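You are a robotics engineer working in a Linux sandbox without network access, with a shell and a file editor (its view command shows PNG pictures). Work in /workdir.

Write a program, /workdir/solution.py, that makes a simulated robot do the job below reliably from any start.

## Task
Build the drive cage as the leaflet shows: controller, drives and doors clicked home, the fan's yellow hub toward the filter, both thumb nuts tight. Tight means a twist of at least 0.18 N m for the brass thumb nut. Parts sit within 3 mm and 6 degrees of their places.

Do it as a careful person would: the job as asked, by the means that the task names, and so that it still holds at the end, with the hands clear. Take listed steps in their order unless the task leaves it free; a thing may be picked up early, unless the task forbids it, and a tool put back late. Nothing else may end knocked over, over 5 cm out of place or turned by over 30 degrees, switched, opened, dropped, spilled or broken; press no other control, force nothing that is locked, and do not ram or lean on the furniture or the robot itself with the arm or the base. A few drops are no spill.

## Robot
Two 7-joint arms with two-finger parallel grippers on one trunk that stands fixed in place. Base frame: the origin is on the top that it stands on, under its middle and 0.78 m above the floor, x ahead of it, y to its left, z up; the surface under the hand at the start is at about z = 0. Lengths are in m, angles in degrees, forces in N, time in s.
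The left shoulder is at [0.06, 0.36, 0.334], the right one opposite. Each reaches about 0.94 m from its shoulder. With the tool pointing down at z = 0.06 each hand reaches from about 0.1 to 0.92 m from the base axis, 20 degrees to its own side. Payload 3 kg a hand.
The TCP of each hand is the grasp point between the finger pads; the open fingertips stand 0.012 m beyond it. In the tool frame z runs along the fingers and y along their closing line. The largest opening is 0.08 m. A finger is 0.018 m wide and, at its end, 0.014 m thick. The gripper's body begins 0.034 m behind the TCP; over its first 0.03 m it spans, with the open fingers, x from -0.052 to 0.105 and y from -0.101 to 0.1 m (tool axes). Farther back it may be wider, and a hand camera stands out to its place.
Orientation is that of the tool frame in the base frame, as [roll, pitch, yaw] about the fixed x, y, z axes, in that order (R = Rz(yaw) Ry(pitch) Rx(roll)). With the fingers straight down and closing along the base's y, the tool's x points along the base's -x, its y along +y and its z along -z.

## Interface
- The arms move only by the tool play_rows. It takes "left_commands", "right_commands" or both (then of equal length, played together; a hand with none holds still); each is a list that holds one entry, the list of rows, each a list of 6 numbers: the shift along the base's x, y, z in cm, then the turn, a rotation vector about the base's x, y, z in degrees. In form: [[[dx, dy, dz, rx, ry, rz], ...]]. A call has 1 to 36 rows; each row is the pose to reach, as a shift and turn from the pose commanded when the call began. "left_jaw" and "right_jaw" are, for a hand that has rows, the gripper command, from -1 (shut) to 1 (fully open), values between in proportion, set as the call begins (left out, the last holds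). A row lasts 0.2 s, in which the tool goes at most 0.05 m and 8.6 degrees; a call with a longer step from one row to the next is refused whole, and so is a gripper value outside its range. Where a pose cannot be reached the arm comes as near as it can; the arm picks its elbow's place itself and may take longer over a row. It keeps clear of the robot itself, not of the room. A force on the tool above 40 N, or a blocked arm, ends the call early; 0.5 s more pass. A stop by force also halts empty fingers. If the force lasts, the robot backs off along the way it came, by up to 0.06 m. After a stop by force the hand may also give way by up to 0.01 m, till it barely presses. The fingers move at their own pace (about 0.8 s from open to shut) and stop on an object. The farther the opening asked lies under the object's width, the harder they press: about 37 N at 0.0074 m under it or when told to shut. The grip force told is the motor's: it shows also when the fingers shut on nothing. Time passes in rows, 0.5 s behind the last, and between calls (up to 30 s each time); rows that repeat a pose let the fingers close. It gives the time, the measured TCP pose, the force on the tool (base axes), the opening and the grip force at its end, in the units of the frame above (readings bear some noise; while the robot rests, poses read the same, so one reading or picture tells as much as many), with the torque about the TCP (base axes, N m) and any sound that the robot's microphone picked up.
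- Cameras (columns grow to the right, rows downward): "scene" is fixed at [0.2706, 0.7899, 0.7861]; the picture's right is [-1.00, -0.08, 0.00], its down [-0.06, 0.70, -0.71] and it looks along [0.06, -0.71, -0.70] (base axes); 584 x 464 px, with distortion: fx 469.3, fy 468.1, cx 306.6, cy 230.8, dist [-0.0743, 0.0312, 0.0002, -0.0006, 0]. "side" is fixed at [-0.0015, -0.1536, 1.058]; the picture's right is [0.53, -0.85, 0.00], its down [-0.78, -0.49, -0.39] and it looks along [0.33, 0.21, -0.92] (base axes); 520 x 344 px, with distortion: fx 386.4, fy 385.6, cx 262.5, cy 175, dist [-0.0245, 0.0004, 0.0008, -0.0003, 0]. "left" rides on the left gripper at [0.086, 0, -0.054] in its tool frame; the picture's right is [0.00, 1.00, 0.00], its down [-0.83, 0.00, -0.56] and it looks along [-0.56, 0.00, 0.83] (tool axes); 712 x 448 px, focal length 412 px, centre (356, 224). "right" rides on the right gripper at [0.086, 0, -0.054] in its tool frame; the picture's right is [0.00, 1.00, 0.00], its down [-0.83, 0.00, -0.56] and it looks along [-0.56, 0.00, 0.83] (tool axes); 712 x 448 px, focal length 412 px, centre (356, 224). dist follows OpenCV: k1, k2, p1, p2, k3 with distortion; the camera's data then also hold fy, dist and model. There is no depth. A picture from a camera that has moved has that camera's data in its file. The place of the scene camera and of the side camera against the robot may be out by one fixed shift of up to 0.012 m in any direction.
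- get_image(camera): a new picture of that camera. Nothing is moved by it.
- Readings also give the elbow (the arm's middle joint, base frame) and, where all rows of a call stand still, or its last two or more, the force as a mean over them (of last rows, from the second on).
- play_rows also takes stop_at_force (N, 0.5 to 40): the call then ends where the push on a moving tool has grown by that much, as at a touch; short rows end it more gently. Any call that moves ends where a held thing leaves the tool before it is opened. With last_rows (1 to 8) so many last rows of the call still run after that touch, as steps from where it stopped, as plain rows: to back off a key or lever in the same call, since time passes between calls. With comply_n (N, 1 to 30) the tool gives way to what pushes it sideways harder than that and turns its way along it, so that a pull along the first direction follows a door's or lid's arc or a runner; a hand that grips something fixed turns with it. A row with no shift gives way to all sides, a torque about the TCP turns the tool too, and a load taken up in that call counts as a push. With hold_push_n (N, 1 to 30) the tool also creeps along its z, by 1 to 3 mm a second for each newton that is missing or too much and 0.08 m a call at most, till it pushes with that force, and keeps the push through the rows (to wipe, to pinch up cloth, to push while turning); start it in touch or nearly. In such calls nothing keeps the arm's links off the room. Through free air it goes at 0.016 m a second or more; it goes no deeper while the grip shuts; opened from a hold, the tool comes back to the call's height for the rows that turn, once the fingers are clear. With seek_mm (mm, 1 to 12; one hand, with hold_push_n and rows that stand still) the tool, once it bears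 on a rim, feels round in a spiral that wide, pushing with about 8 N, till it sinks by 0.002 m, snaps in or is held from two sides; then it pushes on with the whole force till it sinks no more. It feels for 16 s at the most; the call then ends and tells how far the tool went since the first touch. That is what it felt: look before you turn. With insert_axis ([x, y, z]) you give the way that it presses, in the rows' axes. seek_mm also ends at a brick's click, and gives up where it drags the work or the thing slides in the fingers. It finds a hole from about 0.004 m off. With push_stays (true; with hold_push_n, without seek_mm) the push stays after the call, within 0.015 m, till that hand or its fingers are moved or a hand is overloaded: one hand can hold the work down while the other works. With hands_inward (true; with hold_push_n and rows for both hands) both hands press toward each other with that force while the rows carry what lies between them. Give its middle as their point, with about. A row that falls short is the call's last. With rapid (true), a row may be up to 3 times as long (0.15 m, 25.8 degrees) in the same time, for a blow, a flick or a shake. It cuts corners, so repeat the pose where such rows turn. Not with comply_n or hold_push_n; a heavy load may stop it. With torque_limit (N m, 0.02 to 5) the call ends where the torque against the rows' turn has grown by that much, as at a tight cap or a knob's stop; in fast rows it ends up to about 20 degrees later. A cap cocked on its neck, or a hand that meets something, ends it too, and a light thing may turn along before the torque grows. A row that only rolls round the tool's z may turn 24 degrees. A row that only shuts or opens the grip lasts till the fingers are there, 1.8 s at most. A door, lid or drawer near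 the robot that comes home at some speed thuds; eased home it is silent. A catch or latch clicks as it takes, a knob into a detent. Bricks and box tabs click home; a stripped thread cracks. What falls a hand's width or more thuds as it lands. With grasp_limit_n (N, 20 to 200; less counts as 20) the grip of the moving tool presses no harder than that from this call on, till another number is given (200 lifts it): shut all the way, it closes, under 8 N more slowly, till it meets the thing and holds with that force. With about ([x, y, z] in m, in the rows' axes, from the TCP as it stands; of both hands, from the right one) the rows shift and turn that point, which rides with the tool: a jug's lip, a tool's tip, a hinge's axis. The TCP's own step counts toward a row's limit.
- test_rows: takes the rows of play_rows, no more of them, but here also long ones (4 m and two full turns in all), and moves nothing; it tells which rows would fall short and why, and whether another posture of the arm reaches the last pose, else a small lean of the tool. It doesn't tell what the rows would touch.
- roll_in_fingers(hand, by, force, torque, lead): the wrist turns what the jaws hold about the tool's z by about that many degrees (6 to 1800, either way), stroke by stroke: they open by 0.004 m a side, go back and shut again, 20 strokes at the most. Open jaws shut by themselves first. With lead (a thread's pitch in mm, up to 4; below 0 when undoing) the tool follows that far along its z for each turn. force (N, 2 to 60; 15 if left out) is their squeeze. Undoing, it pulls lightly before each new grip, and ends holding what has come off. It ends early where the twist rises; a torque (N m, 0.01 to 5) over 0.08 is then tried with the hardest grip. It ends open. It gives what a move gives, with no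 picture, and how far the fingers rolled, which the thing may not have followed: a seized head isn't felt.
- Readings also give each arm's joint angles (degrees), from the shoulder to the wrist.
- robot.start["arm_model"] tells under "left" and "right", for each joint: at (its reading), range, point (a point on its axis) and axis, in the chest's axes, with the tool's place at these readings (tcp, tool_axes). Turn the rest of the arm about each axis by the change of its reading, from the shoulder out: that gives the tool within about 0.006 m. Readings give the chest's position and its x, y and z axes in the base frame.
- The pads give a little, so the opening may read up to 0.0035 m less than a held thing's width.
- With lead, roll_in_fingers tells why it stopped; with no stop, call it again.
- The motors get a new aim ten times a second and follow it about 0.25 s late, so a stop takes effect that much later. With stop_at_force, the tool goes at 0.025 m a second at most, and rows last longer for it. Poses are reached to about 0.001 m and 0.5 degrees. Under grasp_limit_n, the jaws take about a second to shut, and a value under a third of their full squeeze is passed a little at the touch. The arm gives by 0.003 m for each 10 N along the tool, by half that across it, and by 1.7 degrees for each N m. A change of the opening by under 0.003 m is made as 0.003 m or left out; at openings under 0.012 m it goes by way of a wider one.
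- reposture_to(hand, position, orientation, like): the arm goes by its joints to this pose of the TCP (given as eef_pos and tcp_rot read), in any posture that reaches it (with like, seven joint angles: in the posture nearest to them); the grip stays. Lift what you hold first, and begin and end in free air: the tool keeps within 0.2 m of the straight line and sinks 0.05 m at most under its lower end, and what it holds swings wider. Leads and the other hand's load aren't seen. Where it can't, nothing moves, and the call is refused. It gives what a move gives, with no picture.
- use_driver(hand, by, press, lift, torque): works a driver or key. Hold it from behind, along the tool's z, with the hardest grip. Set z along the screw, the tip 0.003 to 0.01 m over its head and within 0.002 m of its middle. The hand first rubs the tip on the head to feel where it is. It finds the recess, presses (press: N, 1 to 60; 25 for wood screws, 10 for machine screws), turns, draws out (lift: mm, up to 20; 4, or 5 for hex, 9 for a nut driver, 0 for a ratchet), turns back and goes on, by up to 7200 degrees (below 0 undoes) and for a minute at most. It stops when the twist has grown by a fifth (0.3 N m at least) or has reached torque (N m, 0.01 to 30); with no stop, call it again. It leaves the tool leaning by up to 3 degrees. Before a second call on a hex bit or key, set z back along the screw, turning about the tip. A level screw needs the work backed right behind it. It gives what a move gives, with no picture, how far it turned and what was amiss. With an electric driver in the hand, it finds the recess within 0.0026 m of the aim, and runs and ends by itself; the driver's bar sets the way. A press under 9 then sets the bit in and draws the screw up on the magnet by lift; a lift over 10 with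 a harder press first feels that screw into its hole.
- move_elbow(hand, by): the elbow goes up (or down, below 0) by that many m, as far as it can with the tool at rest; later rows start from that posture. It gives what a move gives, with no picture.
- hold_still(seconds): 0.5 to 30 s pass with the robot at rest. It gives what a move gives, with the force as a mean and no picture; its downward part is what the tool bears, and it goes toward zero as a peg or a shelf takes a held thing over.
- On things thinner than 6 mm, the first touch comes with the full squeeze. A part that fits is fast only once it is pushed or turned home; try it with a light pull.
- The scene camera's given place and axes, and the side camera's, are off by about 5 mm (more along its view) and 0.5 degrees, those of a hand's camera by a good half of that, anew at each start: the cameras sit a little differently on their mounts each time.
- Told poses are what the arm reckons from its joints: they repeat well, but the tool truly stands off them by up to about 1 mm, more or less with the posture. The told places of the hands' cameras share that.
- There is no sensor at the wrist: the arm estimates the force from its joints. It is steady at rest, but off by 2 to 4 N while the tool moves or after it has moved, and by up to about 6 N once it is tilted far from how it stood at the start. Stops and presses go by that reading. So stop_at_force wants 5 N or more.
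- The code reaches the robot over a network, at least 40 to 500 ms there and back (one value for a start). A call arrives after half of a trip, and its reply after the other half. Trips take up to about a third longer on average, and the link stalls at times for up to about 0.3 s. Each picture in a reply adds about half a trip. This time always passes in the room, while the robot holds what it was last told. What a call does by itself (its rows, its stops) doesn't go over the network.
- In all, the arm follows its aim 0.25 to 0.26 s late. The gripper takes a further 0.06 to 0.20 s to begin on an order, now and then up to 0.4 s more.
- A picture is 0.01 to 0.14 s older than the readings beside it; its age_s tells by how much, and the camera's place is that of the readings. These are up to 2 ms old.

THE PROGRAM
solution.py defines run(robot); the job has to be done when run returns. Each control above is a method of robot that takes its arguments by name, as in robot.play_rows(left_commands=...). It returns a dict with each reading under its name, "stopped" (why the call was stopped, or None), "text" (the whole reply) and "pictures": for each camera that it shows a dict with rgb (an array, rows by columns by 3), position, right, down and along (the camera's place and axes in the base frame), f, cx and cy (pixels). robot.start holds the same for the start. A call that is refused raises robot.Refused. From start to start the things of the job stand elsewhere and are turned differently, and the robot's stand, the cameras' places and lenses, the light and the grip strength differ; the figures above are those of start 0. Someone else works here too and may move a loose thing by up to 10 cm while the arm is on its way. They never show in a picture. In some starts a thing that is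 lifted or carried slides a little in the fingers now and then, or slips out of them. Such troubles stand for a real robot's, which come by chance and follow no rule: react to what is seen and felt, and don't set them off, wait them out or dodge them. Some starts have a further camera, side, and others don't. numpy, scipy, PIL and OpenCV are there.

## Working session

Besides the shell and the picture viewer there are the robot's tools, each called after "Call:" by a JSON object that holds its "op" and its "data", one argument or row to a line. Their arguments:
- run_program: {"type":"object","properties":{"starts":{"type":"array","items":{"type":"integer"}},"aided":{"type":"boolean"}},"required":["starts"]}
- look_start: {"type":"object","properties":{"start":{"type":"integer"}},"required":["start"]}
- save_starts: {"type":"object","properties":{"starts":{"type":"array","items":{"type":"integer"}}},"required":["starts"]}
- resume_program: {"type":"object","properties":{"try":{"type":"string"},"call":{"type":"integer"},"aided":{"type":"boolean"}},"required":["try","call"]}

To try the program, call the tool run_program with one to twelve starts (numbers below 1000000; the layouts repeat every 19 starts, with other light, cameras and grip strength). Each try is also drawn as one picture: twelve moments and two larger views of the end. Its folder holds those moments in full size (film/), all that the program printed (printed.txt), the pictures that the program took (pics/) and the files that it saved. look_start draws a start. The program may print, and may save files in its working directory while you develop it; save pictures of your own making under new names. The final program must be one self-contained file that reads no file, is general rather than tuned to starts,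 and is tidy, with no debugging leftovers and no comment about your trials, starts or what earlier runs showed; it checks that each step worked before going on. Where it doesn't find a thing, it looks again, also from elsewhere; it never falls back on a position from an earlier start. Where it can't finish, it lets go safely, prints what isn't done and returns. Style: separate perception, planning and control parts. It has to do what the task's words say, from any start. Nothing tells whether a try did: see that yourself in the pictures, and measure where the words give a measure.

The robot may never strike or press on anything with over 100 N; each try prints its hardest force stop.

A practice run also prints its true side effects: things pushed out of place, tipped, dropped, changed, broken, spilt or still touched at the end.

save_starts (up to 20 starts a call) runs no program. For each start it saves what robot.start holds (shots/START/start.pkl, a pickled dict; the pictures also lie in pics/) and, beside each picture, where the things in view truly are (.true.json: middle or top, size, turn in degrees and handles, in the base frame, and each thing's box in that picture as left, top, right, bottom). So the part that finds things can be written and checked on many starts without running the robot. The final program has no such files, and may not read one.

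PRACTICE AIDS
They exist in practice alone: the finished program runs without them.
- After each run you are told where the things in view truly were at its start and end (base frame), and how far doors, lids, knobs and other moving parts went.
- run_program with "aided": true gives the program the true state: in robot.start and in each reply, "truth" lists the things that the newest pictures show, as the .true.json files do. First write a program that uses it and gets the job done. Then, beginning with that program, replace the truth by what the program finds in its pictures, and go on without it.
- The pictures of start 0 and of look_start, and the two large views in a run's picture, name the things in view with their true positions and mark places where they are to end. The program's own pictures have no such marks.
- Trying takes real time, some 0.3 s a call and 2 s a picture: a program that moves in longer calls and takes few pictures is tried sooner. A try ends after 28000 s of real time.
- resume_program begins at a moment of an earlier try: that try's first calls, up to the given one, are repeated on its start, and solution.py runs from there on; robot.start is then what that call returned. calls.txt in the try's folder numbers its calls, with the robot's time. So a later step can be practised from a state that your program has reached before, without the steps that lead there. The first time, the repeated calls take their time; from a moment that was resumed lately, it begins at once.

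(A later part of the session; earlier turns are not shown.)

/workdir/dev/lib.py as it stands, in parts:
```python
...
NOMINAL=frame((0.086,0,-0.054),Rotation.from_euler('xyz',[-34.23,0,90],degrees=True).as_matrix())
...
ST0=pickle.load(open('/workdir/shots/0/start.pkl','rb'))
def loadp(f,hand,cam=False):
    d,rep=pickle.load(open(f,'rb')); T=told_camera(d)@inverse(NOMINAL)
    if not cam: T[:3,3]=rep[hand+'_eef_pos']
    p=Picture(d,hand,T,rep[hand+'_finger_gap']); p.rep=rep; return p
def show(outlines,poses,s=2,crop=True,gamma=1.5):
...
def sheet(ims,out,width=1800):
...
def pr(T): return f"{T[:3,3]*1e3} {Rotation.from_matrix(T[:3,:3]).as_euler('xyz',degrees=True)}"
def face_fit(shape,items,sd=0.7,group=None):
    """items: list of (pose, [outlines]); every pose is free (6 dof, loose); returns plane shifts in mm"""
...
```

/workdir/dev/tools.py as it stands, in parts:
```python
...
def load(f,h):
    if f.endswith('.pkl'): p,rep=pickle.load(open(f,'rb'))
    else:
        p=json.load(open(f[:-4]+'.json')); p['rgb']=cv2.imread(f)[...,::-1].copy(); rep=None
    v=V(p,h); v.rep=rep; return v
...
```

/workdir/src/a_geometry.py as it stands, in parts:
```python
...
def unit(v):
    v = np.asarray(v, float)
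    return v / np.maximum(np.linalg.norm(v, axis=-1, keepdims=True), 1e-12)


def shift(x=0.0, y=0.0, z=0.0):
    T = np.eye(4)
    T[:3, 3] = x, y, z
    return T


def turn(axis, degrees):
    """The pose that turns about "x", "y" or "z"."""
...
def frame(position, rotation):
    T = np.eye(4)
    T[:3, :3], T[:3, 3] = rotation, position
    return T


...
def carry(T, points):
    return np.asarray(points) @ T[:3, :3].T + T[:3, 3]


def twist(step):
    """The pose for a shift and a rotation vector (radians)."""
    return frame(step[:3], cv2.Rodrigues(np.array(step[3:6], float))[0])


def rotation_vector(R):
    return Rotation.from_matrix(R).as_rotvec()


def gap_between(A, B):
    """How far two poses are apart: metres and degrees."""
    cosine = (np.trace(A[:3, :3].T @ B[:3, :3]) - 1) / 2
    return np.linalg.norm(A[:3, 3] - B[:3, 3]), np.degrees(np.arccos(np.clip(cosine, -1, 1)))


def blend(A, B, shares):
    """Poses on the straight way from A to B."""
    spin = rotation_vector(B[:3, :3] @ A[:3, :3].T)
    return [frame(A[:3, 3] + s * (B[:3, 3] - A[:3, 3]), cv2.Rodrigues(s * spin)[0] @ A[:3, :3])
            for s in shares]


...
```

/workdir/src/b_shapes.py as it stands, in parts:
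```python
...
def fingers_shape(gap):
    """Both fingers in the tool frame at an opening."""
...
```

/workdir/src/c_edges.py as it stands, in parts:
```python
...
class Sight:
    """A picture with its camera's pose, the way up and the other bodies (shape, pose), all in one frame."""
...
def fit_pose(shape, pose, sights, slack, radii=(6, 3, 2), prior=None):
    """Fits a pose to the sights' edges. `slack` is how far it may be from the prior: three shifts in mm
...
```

```bash
cd /workdir && cat > dev/truth.py <<'EOF'
import json,glob,numpy as np
def truth(k):
    out=[]
    for f in sorted(glob.glob(f'/workdir/shots/{k}/pics/*.true.json')):
        for t in json.load(open(f))['things']:
            c=t.get('centre') or t.get('middle') or t.get('top')
            if not any(o['name']==t['name'] and np.allclose(o['c'],c,atol=0.003) for o in out): t['c']=c; out.append(t)
    return out
EOF
python3 - <<'EOF'
exec(open('/workdir/dev/truth.py').read())
for t in truth(0): print({k:v for k,v in t.items() if k not in('c','box')})
for k in range(19):
    T=truth(k); s=f'{k:2d} '
    for t in T:
        n=t['name']; c=np.round(np.array(t['c'])*1000).astype(int)
        if 'frame' in n: s+=f'C({c[0]},{c[1]}) '
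    for key,l in (('drive rest','R'),('door rest','F'),('bar rest','B'),('leaflet','L')):
        for t in T:
            if key in t['name']: c=np.round(np.array(t['c'])*1000).astype(int); s+=f"{l}({c[0]},{c[1]},{t.get('yaw')}) "
    for t in T:
        n=t['name']; c=np.round(np.array(t['c'])*1000).astype(int)
        if 'door' in n and 'rest' not in n: s+=f"d({c[0]},{c[1]},{c[2]},{t.get('tilt')}) "
    for t in T:
        n=t['name']; c=np.round(np.array(t['c'])*1000).astype(int)
        if 'nut' in n: s+=f"n({c[0]},{c[1]},{c[2]},{t.get('tilt')}) "
    print(s)
EOF
```

```text
{'name': 'cage fan', 'centre': [0.305, -0.248, 0.043], 'size': [0.015, 0.07, 0.07], 'yaw': -73.0, 'tilt': 0, 'foot_top_z': [0.008, 0.078]}
{'name': 'dust filter', 'centre': [0.377, 0.466, 0.072], 'size': [0.005, 0.07, 0.128], 'yaw': -97.0, 'tilt': 0, 'foot_top_z': [0.008, 0.136]}
{'name': 'lock bar', 'centre': [0.463, -0.129, 0.019], 'size': [0.22, 0.018, 0.008], 'yaw': -96.0, 'tilt': 0, 'foot_top_z': [0.015, 0.023]}
{'name': 'slim drive', 'centre': [0.358, 0.312, 0.058], 'size': [0.007, 0.07, 0.1], 'yaw': -97.0, 'tilt': 0, 'foot_top_z': [0.008, 0.108]}
{'name': 'slim drive', 'centre': [0.362, 0.341, 0.058], 'size': [0.007, 0.07, 0.1], 'yaw': -97.0, 'tilt': 0, 'foot_top_z': [0.008, 0.108]}
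{'name': 'slim drive', 'centre': [0.365, 0.371, 0.058], 'size': [0.007, 0.07, 0.1], 'yaw': -97.0, 'tilt': 0, 'foot_top_z': [0.008, 0.108]}
{'name': 'slim drive', 'centre': [0.369, 0.401, 0.058], 'size': [0.007, 0.07, 0.1], 'yaw': -97.0, 'tilt': 0, 'foot_top_z': [0.008, 0.108]}
{'name': 'bay door', 'centre': [0.512, 0.17, 0.011], 'size': [0.022, 0.08, 0.029], 'yaw': -63.0, 'tilt': 90, 'foot_top_z': [0.0, 0.022]}
{'name': 'bay door', 'centre': [0.229, 0.133, 0.011], 'size': [0.022, 0.08, 0.029], 'yaw': 138.0, 'tilt': 90, 'foot_top_z': [0.0, 0.022]}
{'name': 'bay door', 'centre': [0.232, -0.307, 0.011], 'size': [0.022, 0.08, 0.029], 'yaw': 63.0, 'tilt': 90, 'foot_top_z': [0.0, 0.022]}
{'name': 'bay door', 'centre': [0.466, 0.066, 0.011], 'size': [0.022, 0.08, 0.029], 'yaw': -8.0, 'tilt': 90, 'foot_top_z': [0.0, 0.022]}
{'name': 'brass thumb nut', 'centre': [0.179, 0.045, 0.007], 'size': [0.026, 0.026, 0.013], 'yaw': -82.0, 'tilt': 0, 'foot_top_z': [0.0, 0.013]}
{'name': 'brass thumb nut', 'centre': [0.532, -0.161, 0.007], 'size': [0.026, 0.026, 0.013], 'yaw': -49.0, 'tilt': 0, 'foot_top_z': [0.0, 0.013]}
{'name': 'controller board', 'centre': [0.373, 0.43, 0.063], 'size': [0.008, 0.07, 0.11], 'yaw': -97.0, 'tilt': 1, 'foot_top_z': [0.008, 0.118]}
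{'name': 'drive cage leaflet', 'centre': [0.695, 0.067, 0.133], 'size': [0.42, 0.193, 0.265], 'yaw': -89.0, 'tilt': 0, 'foot_top_z': [0.0, 0.265]}
{'name': 'lock bar rest', 'centre': [0.443, -0.127, 0.008], 'size': [0.24, 0.08, 0.015], 'yaw': -96.0, 'tilt': 0, 'foot_top_z': [0.0, 0.015]}
 0 B(443,-127,-96.0) L(695,67,-89.0) d(512,170,11,90) d(229,133,11,90) d(232,-307,11,90) d(466,66,11,90) n(179,45,7,0) n(532,-161,7,0) 
 1 C(290,180) R(315,499,-106.0) d(565,-10,11,90) d(417,232,11,90) d(188,-89,11,90) d(188,66,11,90) n(468,127,7,0) n(135,-235,7,0) 
 2 B(438,-298,-88.0) L(709,-52,-96.0) d(233,-10,11,90) d(500,-73,11,90) d(355,-420,11,90) d(193,-245,11,90) n(528,-255,7,0) n(331,-113,7,0) 
 3 B(390,-305,-90.0) L(657,51,-94.0) d(481,-281,11,90) d(138,-66,11,90) d(174,-249,13,35) d(65,-90,11,90) n(228,-436,7,0) n(485,-228,7,0) 
 4 R(383,297,-54.0) L(604,-77,-93.0) d(157,-140,11,90) d(163,16,11,90) d(428,-37,11,90) d(408,-110,11,90) n(369,-320,15,0) n(198,-67,7,0) 
 5 R(339,425,-85.0) B(427,-186,-104.0) d(568,-16,11,90) d(187,-101,18,115) d(550,-175,11,90) d(185,-236,11,90) n(511,174,7,0) n(461,122,7,0) 
 6 C(340,-70) B(464,-326,-89.0) d(284,-522,11,90) d(342,-224,13,35) d(242,-201,11,90) d(203,-435,11,90) n(220,-82,7,0) n(593,-363,7,0) 
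 7 B(435,-228,-90.0) L(669,110,-89.0) d(503,38,11,90) d(202,-297,11,90) d(304,-395,11,90) d(220,30,11,90) n(439,-69,7,0) n(515,-156,7,0) 
 8 B(512,-251,-88.0) L(690,91,-85.0) d(194,-66,11,90) d(476,-339,19,90) d(506,-84,11,90) d(392,-430,11,90) n(437,20,7,0) n(465,-255,10,41) 
 9 B(340,-205,-90.0) L(557,77,-93.0) d(134,-98,11,90) d(388,100,11,90) d(433,-225,11,90) d(131,-23,11,90) n(464,-175,7,0) n(397,-28,7,0) 
10 B(439,-248,-90.0) L(677,165,-92.0) d(447,-8,11,90) d(532,-200,11,90) d(517,-49,11,90) d(194,-264,11,90) n(618,-270,7,0) n(599,-188,7,0) 
11 B(380,-149,-87.0) L(665,265,-80.0) d(452,162,11,90) d(508,-270,11,90) d(107,-95,11,90) d(546,-38,11,90) n(477,-28,7,0) n(272,-323,7,0) 
12 B(390,-155,-90.0) L(616,115,-90.0) d(387,74,11,90) d(307,-61,20,87) d(178,-143,11,90) d(463,-121,11,90) n(526,-205,7,0) n(368,-332,7,0) 
13 B(449,-108,-86.0) L(724,79,-90.0) d(394,-265,11,90) d(428,99,11,90) d(229,-5,11,90) d(331,-39,13,35) n(571,13,7,0) n(558,-89,7,0) 
14 B(329,-294,-75.0) L(639,115,-94.0) d(511,-247,11,90) d(46,-157,11,90) d(484,-159,11,90) d(467,17,11,90) n(390,1,7,0) n(467,-107,7,0) 
15 C(340,80) L(711,159,-89.0) d(541,37,11,90) d(512,-22,11,90) d(229,-160,11,90) d(203,117,11,90) n(541,-93,7,0) n(537,-223,7,0) 
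16 B(454,-222,-87.0) L(712,58,-91.0) d(458,-60,11,90) d(247,0,11,90) d(273,-424,11,90) d(195,-137,11,90) n(434,-317,15,0) n(197,-80,7,0) 
17 B(431,-284,-92.0) L(685,5,-93.0) d(467,83,11,90) d(219,59,11,90) d(274,-212,20,86) d(473,-97,11,90) n(250,-123,7,0) n(520,-163,7,0) 
18 R(383,278,-53.0) L(652,143,-89.0) d(528,-150,11,90) d(465,64,11,90) d(551,-243,11,90) d(157,-52,11,90) n(302,-434,7,0) n(434,-105,7,0) 
```

```bash
cd /workdir && cat > src/f_kinematics.py <<'EOF'


# ======================================================================================
# Planning
# ======================================================================================

DOWN = frame((0, 0, 0), np.diag([-1.0, 1.0, -1.0]))  # the tool pointing down, its camera toward the robot


class Linkage:
    """The kinematics of one arm. Joint angles are in degrees, and all methods take many postures at once."""

    def __init__(self, model, chest):
        self.zero, self.range = np.array(model["at"], float), np.array(model["range"], float)
        self.points = carry(chest, model["point"])
        self.axes = unit(model["axis"]) @ chest[:3, :3].T
        self.tool = chest @ frame(model["tcp"], Rotation.from_matrix(np.array(model["tool_axes"]).T).as_matrix())
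        self.cross = np.cross(np.eye(3)[None], self.axes[:, None])
        self.shoulder = self.points[0]

    def links(self, q):
        """How each link has moved from where it is in the model: rotations and shifts."""
        angles = np.radians(np.atleast_2d(q) - self.zero)[..., None, None]
        turns = np.eye(3) + np.sin(angles) * self.cross + (1 - np.cos(angles)) * (self.cross @ self.cross)
        shifts = self.points - np.einsum("njab,jb->nja", turns, self.points)
        for j in range(1, 7):
            shifts[:, j] = shifts[:, j - 1] + np.einsum("nab,nb->na", turns[:, j - 1], shifts[:, j])
            turns[:, j] = turns[:, j - 1] @ turns[:, j]
        return turns, shifts

    def state(self, q):
        """Tool poses, and the points and directions of the joints' axes."""
        turns, shifts = self.links(q)
        tools = np.tile(np.eye(4), (len(turns), 1, 1))
        tools[:, :3, :3] = turns[:, 6] @ self.tool[:3, :3]
        tools[:, :3, 3] = turns[:, 6] @ self.tool[:3, 3] + shifts[:, 6]
        return tools, np.einsum("njab,jb->nja", turns, self.points) + shifts, np.einsum("njab,jb->nja", turns, self.axes)

    def converge(self, q, goal, steps, mobility=np.ones(7)):
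        """Moves postures by least change toward a tool pose. Returns them and which ones arrived."""
        q = np.array(np.atleast_2d(q), float)
        for _ in range(steps + 1):
            tools, points, axes = self.state(q)
            spin = Rotation.from_matrix(goal[..., :3, :3] @ tools[:, :3, :3].transpose(0, 2, 1)).as_rotvec()
            error = np.c_[goal[..., :3, 3] - tools[:, :3, 3], 0.3 * spin]
            size = np.linalg.norm(error, axis=1)
            if size.max() < 2e-4:
                break
            jacobian = np.concatenate([np.cross(axes, tools[:, None, :3, 3] - points), 0.3 * axes], 2)
            moved = jacobian * mobility[:, None]
            damping = (1e-5 + 0.1 * size ** 2)[:, None, None] * np.eye(6)
            step = np.degrees(moved @ np.linalg.solve(jacobian.transpose(0, 2, 1) @ moved + damping, error[..., None]))[..., 0]
            step /= np.maximum(1, np.abs(step).max(1, keepdims=True) / 35)
            q = np.clip(q + step, self.range[:, 0], self.range[:, 1])
        return q, size < 1e-3

    def postures(self, goal):
        """Postures that reach a tool pose with the elbow up, for several swivels of the upper arm."""
        swivels = np.array([0, -25, 25, -50, 50, -80, 80], float)
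        wrist = goal[:3, 3] - 0.2 * goal[:3, 2] - self.shoulder
        bearing, reach = np.degrees(np.arctan2(wrist[1], wrist[0])), np.linalg.norm(wrist)
        seeds = np.tile([0, np.interp(reach, (0.2, 0.8), (-35, 45)), 0, np.interp(reach, (0.2, 0.8), (160, 60)),
                         0, 70, 0], (len(swivels), 1))
        seeds[:, 2], seeds[:, 0] = swivels, -bearing - 0.8 * swivels
        spin = self.state(seeds)[0][:, :3, :3].transpose(0, 2, 1) @ goal[:3, :3]
        roll = -np.degrees(np.arctan2(spin[:, 1, 0] - spin[:, 0, 1], spin[:, 0, 0] + spin[:, 1, 1]))
        middle = self.range[6].mean()
        seeds[:, 6] = np.clip((roll - middle + 180) % 360 - 180 + middle, *self.range[6])
        q, arrived = self.converge(seeds, goal, 16, np.array([1, 1, 0, 1, 1, 1, 1.0]))
        return q[arrived]

    def follow(self, q, poses):
        """The postures that the arm takes along tool poses, or None where it falls short."""
        path = [np.asarray(q, float)]
        for pose in poses:
            step, arrived = self.converge(path[-1], pose, 6)
            if not arrived[0]:
                return None
            path.append(step[0])
        return np.array(path)

    def leeway(self, q):
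        """Degrees from the nearest joint limit."""
        return np.minimum(q - self.range[:, 0], self.range[:, 1] - q).min(-1)
EOF
cat > dev/build.py <<'EOF'
import glob,sys
# usage: build.py [extra files appended]; -n NAME skips src files containing NAME
skip=[sys.argv[i+1] for i,a in enumerate(sys.argv) if a=='-n']
extra=[a for i,a in enumerate(sys.argv[1:],1) if a!='-n' and sys.argv[i-1]!='-n']
s=''.join(open(f).read() for f in sorted(glob.glob('/workdir/src/*.py')) if not any(k in f for k in skip))
s+=''.join('\n\n'+open(f).read() for f in extra)
compile(s,'solution.py','exec'); open('/workdir/solution.py','w').write(s); print(len(s.splitlines()),'lines')
EOF
cat > /tmp/e.py <<'EOF'
import pickle,time
np.set_printoptions(precision=1,suppress=True,linewidth=170)
def tool_of(rep,hand): return frame(rep[hand+'_eef_pos'],Rotation.from_euler('xyz',rep[hand+'_tcp_rot'],degrees=True).as_matrix())
def run(robot):
    st=robot.start; chest=frame(st['chest position'],np.array(st['chest axes']).T)
    L={h:Linkage(st['arm_model'][h],chest) for h in HANDS}; log=[]; cur={'rep':st}
    def rep(h,T,k=0):
        Q=L[h].postures(T); q=Q[k]; t0=cur['rep']['t']; q0=np.array(cur['rep'][h+'_joint angles'])
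        try: r=robot.reposture_to(hand=h,position=[float(x) for x in T[:3,3]],orientation=[float(x) for x in Rotation.from_matrix(T[:3,:3]).as_euler('xyz',degrees=True)],like=[float(x) for x in q])
        except robot.Refused as e: print('REFUSED',e,q0,q); return
        cur['rep']=r; print('repost',h,'dt %.1f'%(r['t']-t0),'dq',np.abs(q-q0).max().round(),'want',q,'got',np.array(r[h+'_joint angles'])-q,np.array(gap_between(T,tool_of(r,h)))*[1e3,1],r['stopped'],r['text'][:r['text'].index('t: ')])
        cur[h]=T
    def mv(h,T,parts=1):
        for P in blend(cur[h],T,(np.arange(parts)+1)/parts):
            d,a=gap_between(cur[h],P); n=int(max(1,np.ceil(d/.04),np.ceil(a/8))); ps=blend(cur[h],P,(np.arange(n)+1)/n)
            rows=[[float(x) for x in np.r_[(p[:3,3]-cur[h][:3,3])*100,np.degrees(rotation_vector(p[:3,:3]@cur[h][:3,:3].T))]] for p in ps]
            q0=np.array(cur['rep'][h+'_joint angles']); r=robot.play_rows(**{h+'_commands':[rows]}); cur['rep']=r; q1=np.array(r[h+'_joint angles'])
            e=L[h].follow(q0,ps); log.append((h,q0,ps,q1)); cur[h]=P
            print('  rows',q1,'minus emul',None if e is None else q1-e[-1],r['stopped'])
    P=lambda x,y,z,yaw=0,lean=0: shift(x,y,z)@turn('z',yaw)@turn('y',lean)@DOWN
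    rep('right',P(.3,-.4,.35))
    rep('left',P(.36,.4,.3)); mv('left',P(.36,.4,.2)); mv('left',P(.36,.4,.3)); mv('left',P(.34,.1,.3),2); mv('left',P(.34,.1,.3,-90),2);  mv('left',P(.2,.1,.3,-90,30),2); mv('left',P(.2,.1,.2,-90,30));
    rep('left',P(.2,.1,.3,-170,-30)); rep('left',P(.2,.1,.3,60,-30)); mv('left',P(.2,.1,.2,60,-30)); rep('left',P(.45,.1,.3,0,0),3); mv('left',P(.45,.1,.3,0,0)); mv('left',P(.45,.1,.2,0,0)); mv('left',P(.45,.1,.3,0,0))
    rep('left',P(.3,.5,.35))
    rep('right',P(.34,.1,.3)); mv('right',P(.34,.1,.22)); rep('right',P(.34,.1,.3,90)); mv('right',P(.34,.1,.22,90)); mv('right',P(.34,.1,.3,90)); mv('right',P(.34,-.3,.3,90),3)
    rep('right',P(.2,-.15,.25,90,35));mv('right',P(.2,-.15,.12,90,35)); mv('right',P(.2,-.15,.25,90,35));rep('right',P(.2,-.15,.25,180,35));mv('right',P(.2,-.15,.12,180,35));mv('right',P(.2,-.15,.25,180,35))
    pickle.dump(log,open('log.pkl','wb'))
EOF
python3 dev/build.py /tmp/e.py && cat > /tmp/a.py <<'EOF'
exec(open('/workdir/dev/lib.py').read())
import time
st=ST0; chest=frame(st['chest position'],np.array(st['chest axes']).T)
L={h:Linkage(st['arm_model'][h],chest) for h in HANDS}
for k in (0,5,14):
    d,rep=pickle.load(open(f'runs/004_start0/rcage{k}.pkl','rb')); T,p,a=L['right'].state(rep['right_joint angles']); print(gap_between(T[0],tool_of(rep,'right')),p[0,3],rep['right_elbow'])
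P=lambda x,y,z,yaw=0,lean=0: shift(x,y,z)@turn('z',yaw)@turn('y',lean)@DOWN
for h,T in (('left',P(.36,.4,.3)),('left',P(.2,.1,.3,-170,-30)),('right',P(.046,-.157,.02,90)),('right',P(.2,-.15,.25,180,35))):
    t=time.time(); Q=L[h].postures(T); print(time.time()-t); print(Q)
EOF
python3 /tmp/a.py
```

```text
556 lines
(np.float64(0.0006301365133981263), np.float64(0.08238301160547343)) [ 0.24 -0.25  0.58] [0.2451, -0.2472, 0.5781]
(np.float64(0.000637100182438125), np.float64(0.07340563076569605)) [-0.04 -0.1   0.51] [-0.042, -0.1029, 0.508]
(np.float64(0.0008217169138863579), np.float64(0.1346467280366442)) [ 0.08 -0.1   0.53] [0.0809, -0.1, 0.53]
0.004669904708862305
[[ -7.59 -44.45   0.   162.91  -0.    61.53  -7.58]
 [ 17.95 -48.4  -25.   162.14 -20.43  64.9    9.73]
 [-33.13 -48.39  25.   162.14  20.42  64.9  -24.89]
 [ 48.88 -68.31 -50.   158.96 -45.89  82.5   32.79]
 [-64.07 -68.31  50.   158.96  45.88  82.5  -47.96]]
0.004077911376953125
[[  46.43  -34.34    0.    156.11   25.29   77.23 -133.41]
 [  72.77  -38.15  -25.    157.15   12.28   72.25 -120.73]
 [  19.02  -37.56   25.    154.63   36.26   85.18 -144.76]
 [  98.92  -52.8   -50.    157.29   -9.05   71.6  -100.55]
 [ -12.99  -54.98   50.    151.78   50.12  103.55 -161.09]]
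0.004351377487182617
[]
0.004351615905761719
[]
```

```bash
cd /workdir && python3 - <<'EOF'
s=open('/tmp/e.py').read()
s=s.replace("rep('right',P(.2,-.15,.25,90,35));mv('right',P(.2,-.15,.12,90,35)); mv('right',P(.2,-.15,.25,90,35));rep('right',P(.2,-.15,.25,180,35));mv('right',P(.2,-.15,.12,180,35));mv('right',P(.2,-.15,.25,180,35))",
"rep('right',P(.3,-.12,.25,90,35));mv('right',P(.3,-.12,.14,90,35)); mv('right',P(.3,-.12,.25,90,35));rep('right',P(.35,-.1,.25,180,35));mv('right',P(.35,-.1,.14,180,35));mv('right',P(.35,-.1,.25,180,35))")
s=s.replace("Q=L[h].postures(T); q=Q[k];","Q=L[h].postures(T)\n        if len(Q)<=k: print('NO IK'); return\n        q=Q[k];")
open('/tmp/e.py','w').write(s)
EOF
python3 dev/build.py /tmp/e.py
```

```text
558 lines
```

Call:
{"op": "run_program", "data": {
  "starts": [0],
  "aided": true
}}

```text
start 0: the program ran to its end; ended at 58 s after 32 calls; force stops 0; side effects: none; picture: runs/007_start0/film.png
truly, at the start (base frame, m): cage fan middle [0.305, -0.248, 0.043], turned -73.0 degrees; dust filter middle [0.377, 0.466, 0.072], turned -97.0 degrees; lock bar middle [0.463, -0.129, 0.019], turned -96.0 degrees; slim drive middle [0.358, 0.312, 0.058], turned -97.0 degrees; slim drive middle [0.362, 0.341, 0.058], turned -97.0 degrees; slim drive middle [0.365, 0.371, 0.058], turned -97.0 degrees; slim drive middle [0.369, 0.401, 0.058], turned -97.0 degrees; bay door middle [0.512, 0.17, 0.011], turned -63.0 degrees; bay door middle [0.229, 0.133, 0.011], turned 138.0 degrees; bay door middle [0.232, -0.307, 0.011], turned 63.0 degrees; bay door middle [0.466, 0.066, 0.011], turned -8.0 degrees; brass thumb nut middle [0.179, 0.045, 0.007], turned -82.0 degrees; brass thumb nut middle [0.532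, -0.161, 0.007], turned -49.0 degrees; controller board middle [0.373, 0.43, 0.063], turned -97.0 degrees; drive cage leaflet middle [0.695, 0.067, 0.133], turned -89.0 degrees; lock bar rest middle [0.443, -0.127, 0.008], turned -96.0 degrees
truly, at the end (base frame, m): cage fan middle [0.305, -0.248, 0.043], turned -73.0 degrees; dust filter middle [0.377, 0.466, 0.072], turned -97.0 degrees; lock bar middle [0.463, -0.129, 0.019], turned -96.0 degrees; slim drive middle [0.358, 0.312, 0.058], turned -97.0 degrees; slim drive middle [0.362, 0.341, 0.058], turned -97.0 degrees; slim drive middle [0.365, 0.371, 0.058], turned -97.0 degrees; slim drive middle [0.369, 0.401, 0.058], turned -97.0 degrees; bay door middle [0.512, 0.17, 0.011], turned -63.0 degrees; bay door middle [0.229, 0.133, 0.011], turned 138.0 degrees; bay door middle [0.232, -0.307, 0.011], turned 63.0 degrees; bay door middle [0.466, 0.066, 0.011], turned -8.0 degrees; brass thumb nut middle [0.179, 0.045, 0.007], turned -82.0 degrees; brass thumb nut middle [0.532, -0.161, 0.007], turned -49.0 degrees; controller board middle [0.373, 0.43, 0.063], turned -97.0 degrees; lock bar rest middle [0.443, -0.127, 0.008], turned -96.0 degrees; bay door rest middle [0.282, -0.174, 0.01], turned -73.0 degrees
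.3  0. ] None
  rows [ 31.7 -18.1  37.3 154.3  -1.6  67.9 -24.2] minus emul [ 0.5  0.1 -0.4 -0.  -0.2  0.1  0.1] None
repost left dt 3.3 dq 109.0 want [  46.4  -34.3    0.   156.1   25.3   77.2 -133.4] got [ 1.  -0.1 -0.8 -0.  -0.4 -0.2  0.4] [0.5 0.1] None 
NO IK
  rows [  82.9  -19.4   -9.9  159.3  -27.2   64.7 -208.9] minus emul None None
repost left dt 6.7 dq 255.0 want [ 85.7 -17.7 -50.  135.9 -16.2  56.7  46.1] got [-5.9  2.   5.5 -0.1  2.9 -0.3 -2.4] [0.6 0.3] None 
  rows [ 79.8 -15.7 -44.5 135.9 -13.3  56.4  43.6] minus emul [ 0.1  0.2 -0.1 -0.2  0.1  0.2 -0.4] None
  rows [ 83.3  -2.1 -49.8 142.   -2.6  39.6  35.4] minus emul [-0.   0.3  0.  -0.3  0.3  0.3 -0.4] None
  rows [ 81.7 -16.4 -46.3 135.9 -14.3  56.6  44.4] minus emul [ 0.3 -0.  -0.3 -0.1 -0.2  0.3 -0.1] None
repost left dt 3.9 dq 112.0 want [-30.3 -52.7   0.  159.9  -0.   72.9 -30.3] got [ 0.1  0.1  0.  -0.2  0.   0.1  0.2] [0.5 0.1] None 
repost right dt 2.7 dq 68.0 want [ 58.7   0.4   0.  123.1   0.   56.6  58.7] got [-3.2  0.1  3.2 -0.3 -0.2  0.3  0.2] [0.4 0.3] None 
  rows [ 55.    7.    3.8 127.6  -0.7  45.7  59.3] minus emul [-0.5  0.2  0.6 -0.3 -0.2  0.4  0.3] None
repost right dt 2.9 dq 91.0 want [ 58.7   0.4   0.  123.1   0.   56.6 -31.3] got [-8.2 -0.1  8.1  0.  -0.1 -0.1 -0.1] [0.4 0.2] None 
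  rows [ 50.2   6.8   8.6 127.8  -1.5  45.4 -30.3] minus emul [-0.5 -0.1  0.5 -0.1 -0.1  0.   0.1] None
  rows [ 49.5   0.2   9.2 123.3  -0.1  56.4 -31.3] minus emul [-0.5 -0.2  0.5  0.2 -0.  -0.2 -0. ] None
  rows [ 45.  -18.4   4.2 143.5   1.8  54.5 -42.1] minus emul [-0.5 -0.3  0.4  0.4  0.4 -0.4 -0.4] None
  rows [ 40.3 -36.2  -5.7 157.7  -3.7  58.2 -52.4] minus emul [ 1.4 -0.3 -1.6  0.2 -0.8 -0.1  0.6] None
  rows [ 28.4 -50.4 -16.3 164.9 -13.5  64.7 -66.4] minus emul [-0.3 -0.2  0.2  0.2  0.4 -0.2 -0.4] None
repost right dt 1.9 dq 41.0 want [ 55.5 -11.9   0.  143.8 -19.4  78.7 -25.5] got [ 1.  -0.  -0.9  0.1 -0.3 -0.   0.5] [0.6 0.3] None 
  rows [ 54.8   2.1  -0.6 147.5 -22.4  62.  -19.4] minus emul [-1.   0.   1.1 -0.1 -0.   0.2  0.3] None
  rows [ 54.6 -12.1   0.8 144.  -19.2  78.4 -25.6] minus emul [-0.8 -0.2  0.7  0.2  0.2 -0.3 -0.1] None
repost right dt 2.2 dq 60.0 want [ 44.3 -27.4   0.  165.3 -58.6  28.  -86. ] got [-0.3 -0.1  0.3  0.1  0.1 -0.2 -0.1] [0.4 0. ] None 
  rows [ 34.6  -4.7   7.1 159.5 -95.9  22.1 -47.1] minus emul [ 0.8  0.2 -0.7 -0.1 -0.1  0.2  0.4] None
  rows [ 41.5 -27.5   2.9 165.5 -56.6  26.9 -87.4] minus emul [ 1.   0.1 -1.1 -0.1 -0.3  0.4  0.1] None
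```

```bash
cd /workdir
cat >> dev/lib.py <<'EOF'
M0S={'left':shift(-.0005,.0041,.0009)@NOMINAL@twist([0,0,0,*np.radians([.06,0,0])]),'right':shift(-.0019,-.0013,-.003)@NOMINAL@twist([0,0,0,*np.radians([-.07,-.03,-.03])])}
def sight(p,others=()): return Sight(p,p.tool@M0S[p.hand],[(fingers_shape(p.gap),p.tool)]+list(others))
EOF
cat > /tmp/a.py <<'EOF'
exec(open('/workdir/dev/lib.py').read())
P=lambda c,yaw: shift(*c)@turn('z',yaw)
rack=[loadp(f'runs/003_start0/rack{k}.pkl','left') for k in range(7)]
parts=[('drive',P(c,-97)) for c in ([0.358, 0.312, 0.058],[0.362, 0.341, 0.058],[0.365, 0.371, 0.058],[0.369, 0.401, 0.058])]+[('controller',P([0.373, 0.43, 0.063],-97)),('filter',P([0.377, 0.466, 0.072],-97))]
for it in range(2):
  F=[]
  for i,(n,T) in enumerate(parts):
    oth=[(SHAPES[m],U) for j,(m,U) in enumerate(parts) if j!=i]
    f=fit_pose(SHAPES[n],T,[sight(p,oth) for p in rack],(3,3,3,2,2,2),(4,3,2)); parts[i]=(n,f.pose); F.append(f)
    if it: print(n,pr(f.pose),round(f.support,2),f.count)
for n in ('drive','controller','filter'):
    print(n); face_fit(SHAPES[n],[(f.pose,f.outlines) for f,(m,_) in zip(F,parts) if m==n])
sheet([show([f.outlines[k] for f in F],[f.pose for f in F],s=2.2) for k in (1,3,4,5)],'v/a.png',1700)
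EOF
python3 /tmp/a.py
```

```text
drive [358.04 311.56  58.16] [  0.22  -0.39 -97.25] 0.82 1124
drive [361.69 341.8   57.99] [  0.07   0.19 -97.14] 0.87 1034
drive [365.26 372.29  58.06] [ -0.19   0.97 -97.33] 0.83 769
drive [369.   401.01  58.16] [  0.05  -0.39 -96.99] 0.84 1115
controller [372.47 428.97  63.22] [  0.03  -1.05 -97.19] 0.77 1055
filter [375.51 467.17  71.38] [ -1.75   0.09 -97.11] 0.88 346
drive
    0 slate [-1.  0.  0.] 3.50 -> 3.48 (0.34)
    0 slate [ 0. -1.  0.] 35.00 -> 35.04 (0.33)
    0 slate [ 0.  0. -1.] 50.00 -> 49.13 (0.57)
    0 slate [0. 0. 1.] 50.00 -> 49.75 (0.42)
    0 slate [0. 1. 0.] 35.00 -> 35.00 (0.33)
    0 slate [1. 0. 0.] 3.50 -> 3.53 (0.33)
    1 green [-1.  0.  0.] 3.60 -> 3.69 (0.33)
    1 green [ 0. -1.  0.] 30.00 -> 30.09 (0.33)
    1 green [0. 0. 1.] 50.10 -> 49.72 (0.42)
    1 green [0. 1. 0.] -14.00 -> -13.88 (0.33)
    1 green [1. 0. 0.] 3.60 -> 3.64 (0.33)
controller
    0 red [-1.  0.  0.] 4.00 -> 4.07 (0.48)
    0 red [ 0. -1.  0.] 35.00 -> 34.96 (0.49)
    0 red [0. 0. 1.] 55.00 -> 55.22 (0.61)
    0 red [0. 1. 0.] 35.00 -> 34.96 (0.49)
    0 red [1. 0. 0.] -2.40 -> -2.34 (0.48)
filter
    0 white [-1.  0.  0.] 2.50 -> 2.52 (0.38)
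    0 white [ 0. -1.  0.] 35.00 -> 34.65 (0.40)
    0 white [0. 0. 1.] 46.00 -> 45.66 (0.48)
    0 white [0. 1. 0.] 35.00 -> 34.63 (0.37)
    0 white [1. 0. 0.] 2.50 -> 2.64 (0.39)
    1 white [-1.  0.  0.] 2.50 -> 2.54 (0.39)
    1 white [ 0. -1.  0.] 28.00 -> 27.92 (0.37)
    1 white [ 0.  0. -1.] -46.00 -> -45.61 (0.52)
    1 white [0. 0. 1.] 64.00 -> 64.68 (0.46)
    1 white [0. 1. 0.] -4.00 -> -3.93 (0.36)
    1 white [1. 0. 0.] 2.50 -> 2.37 (0.37)
```

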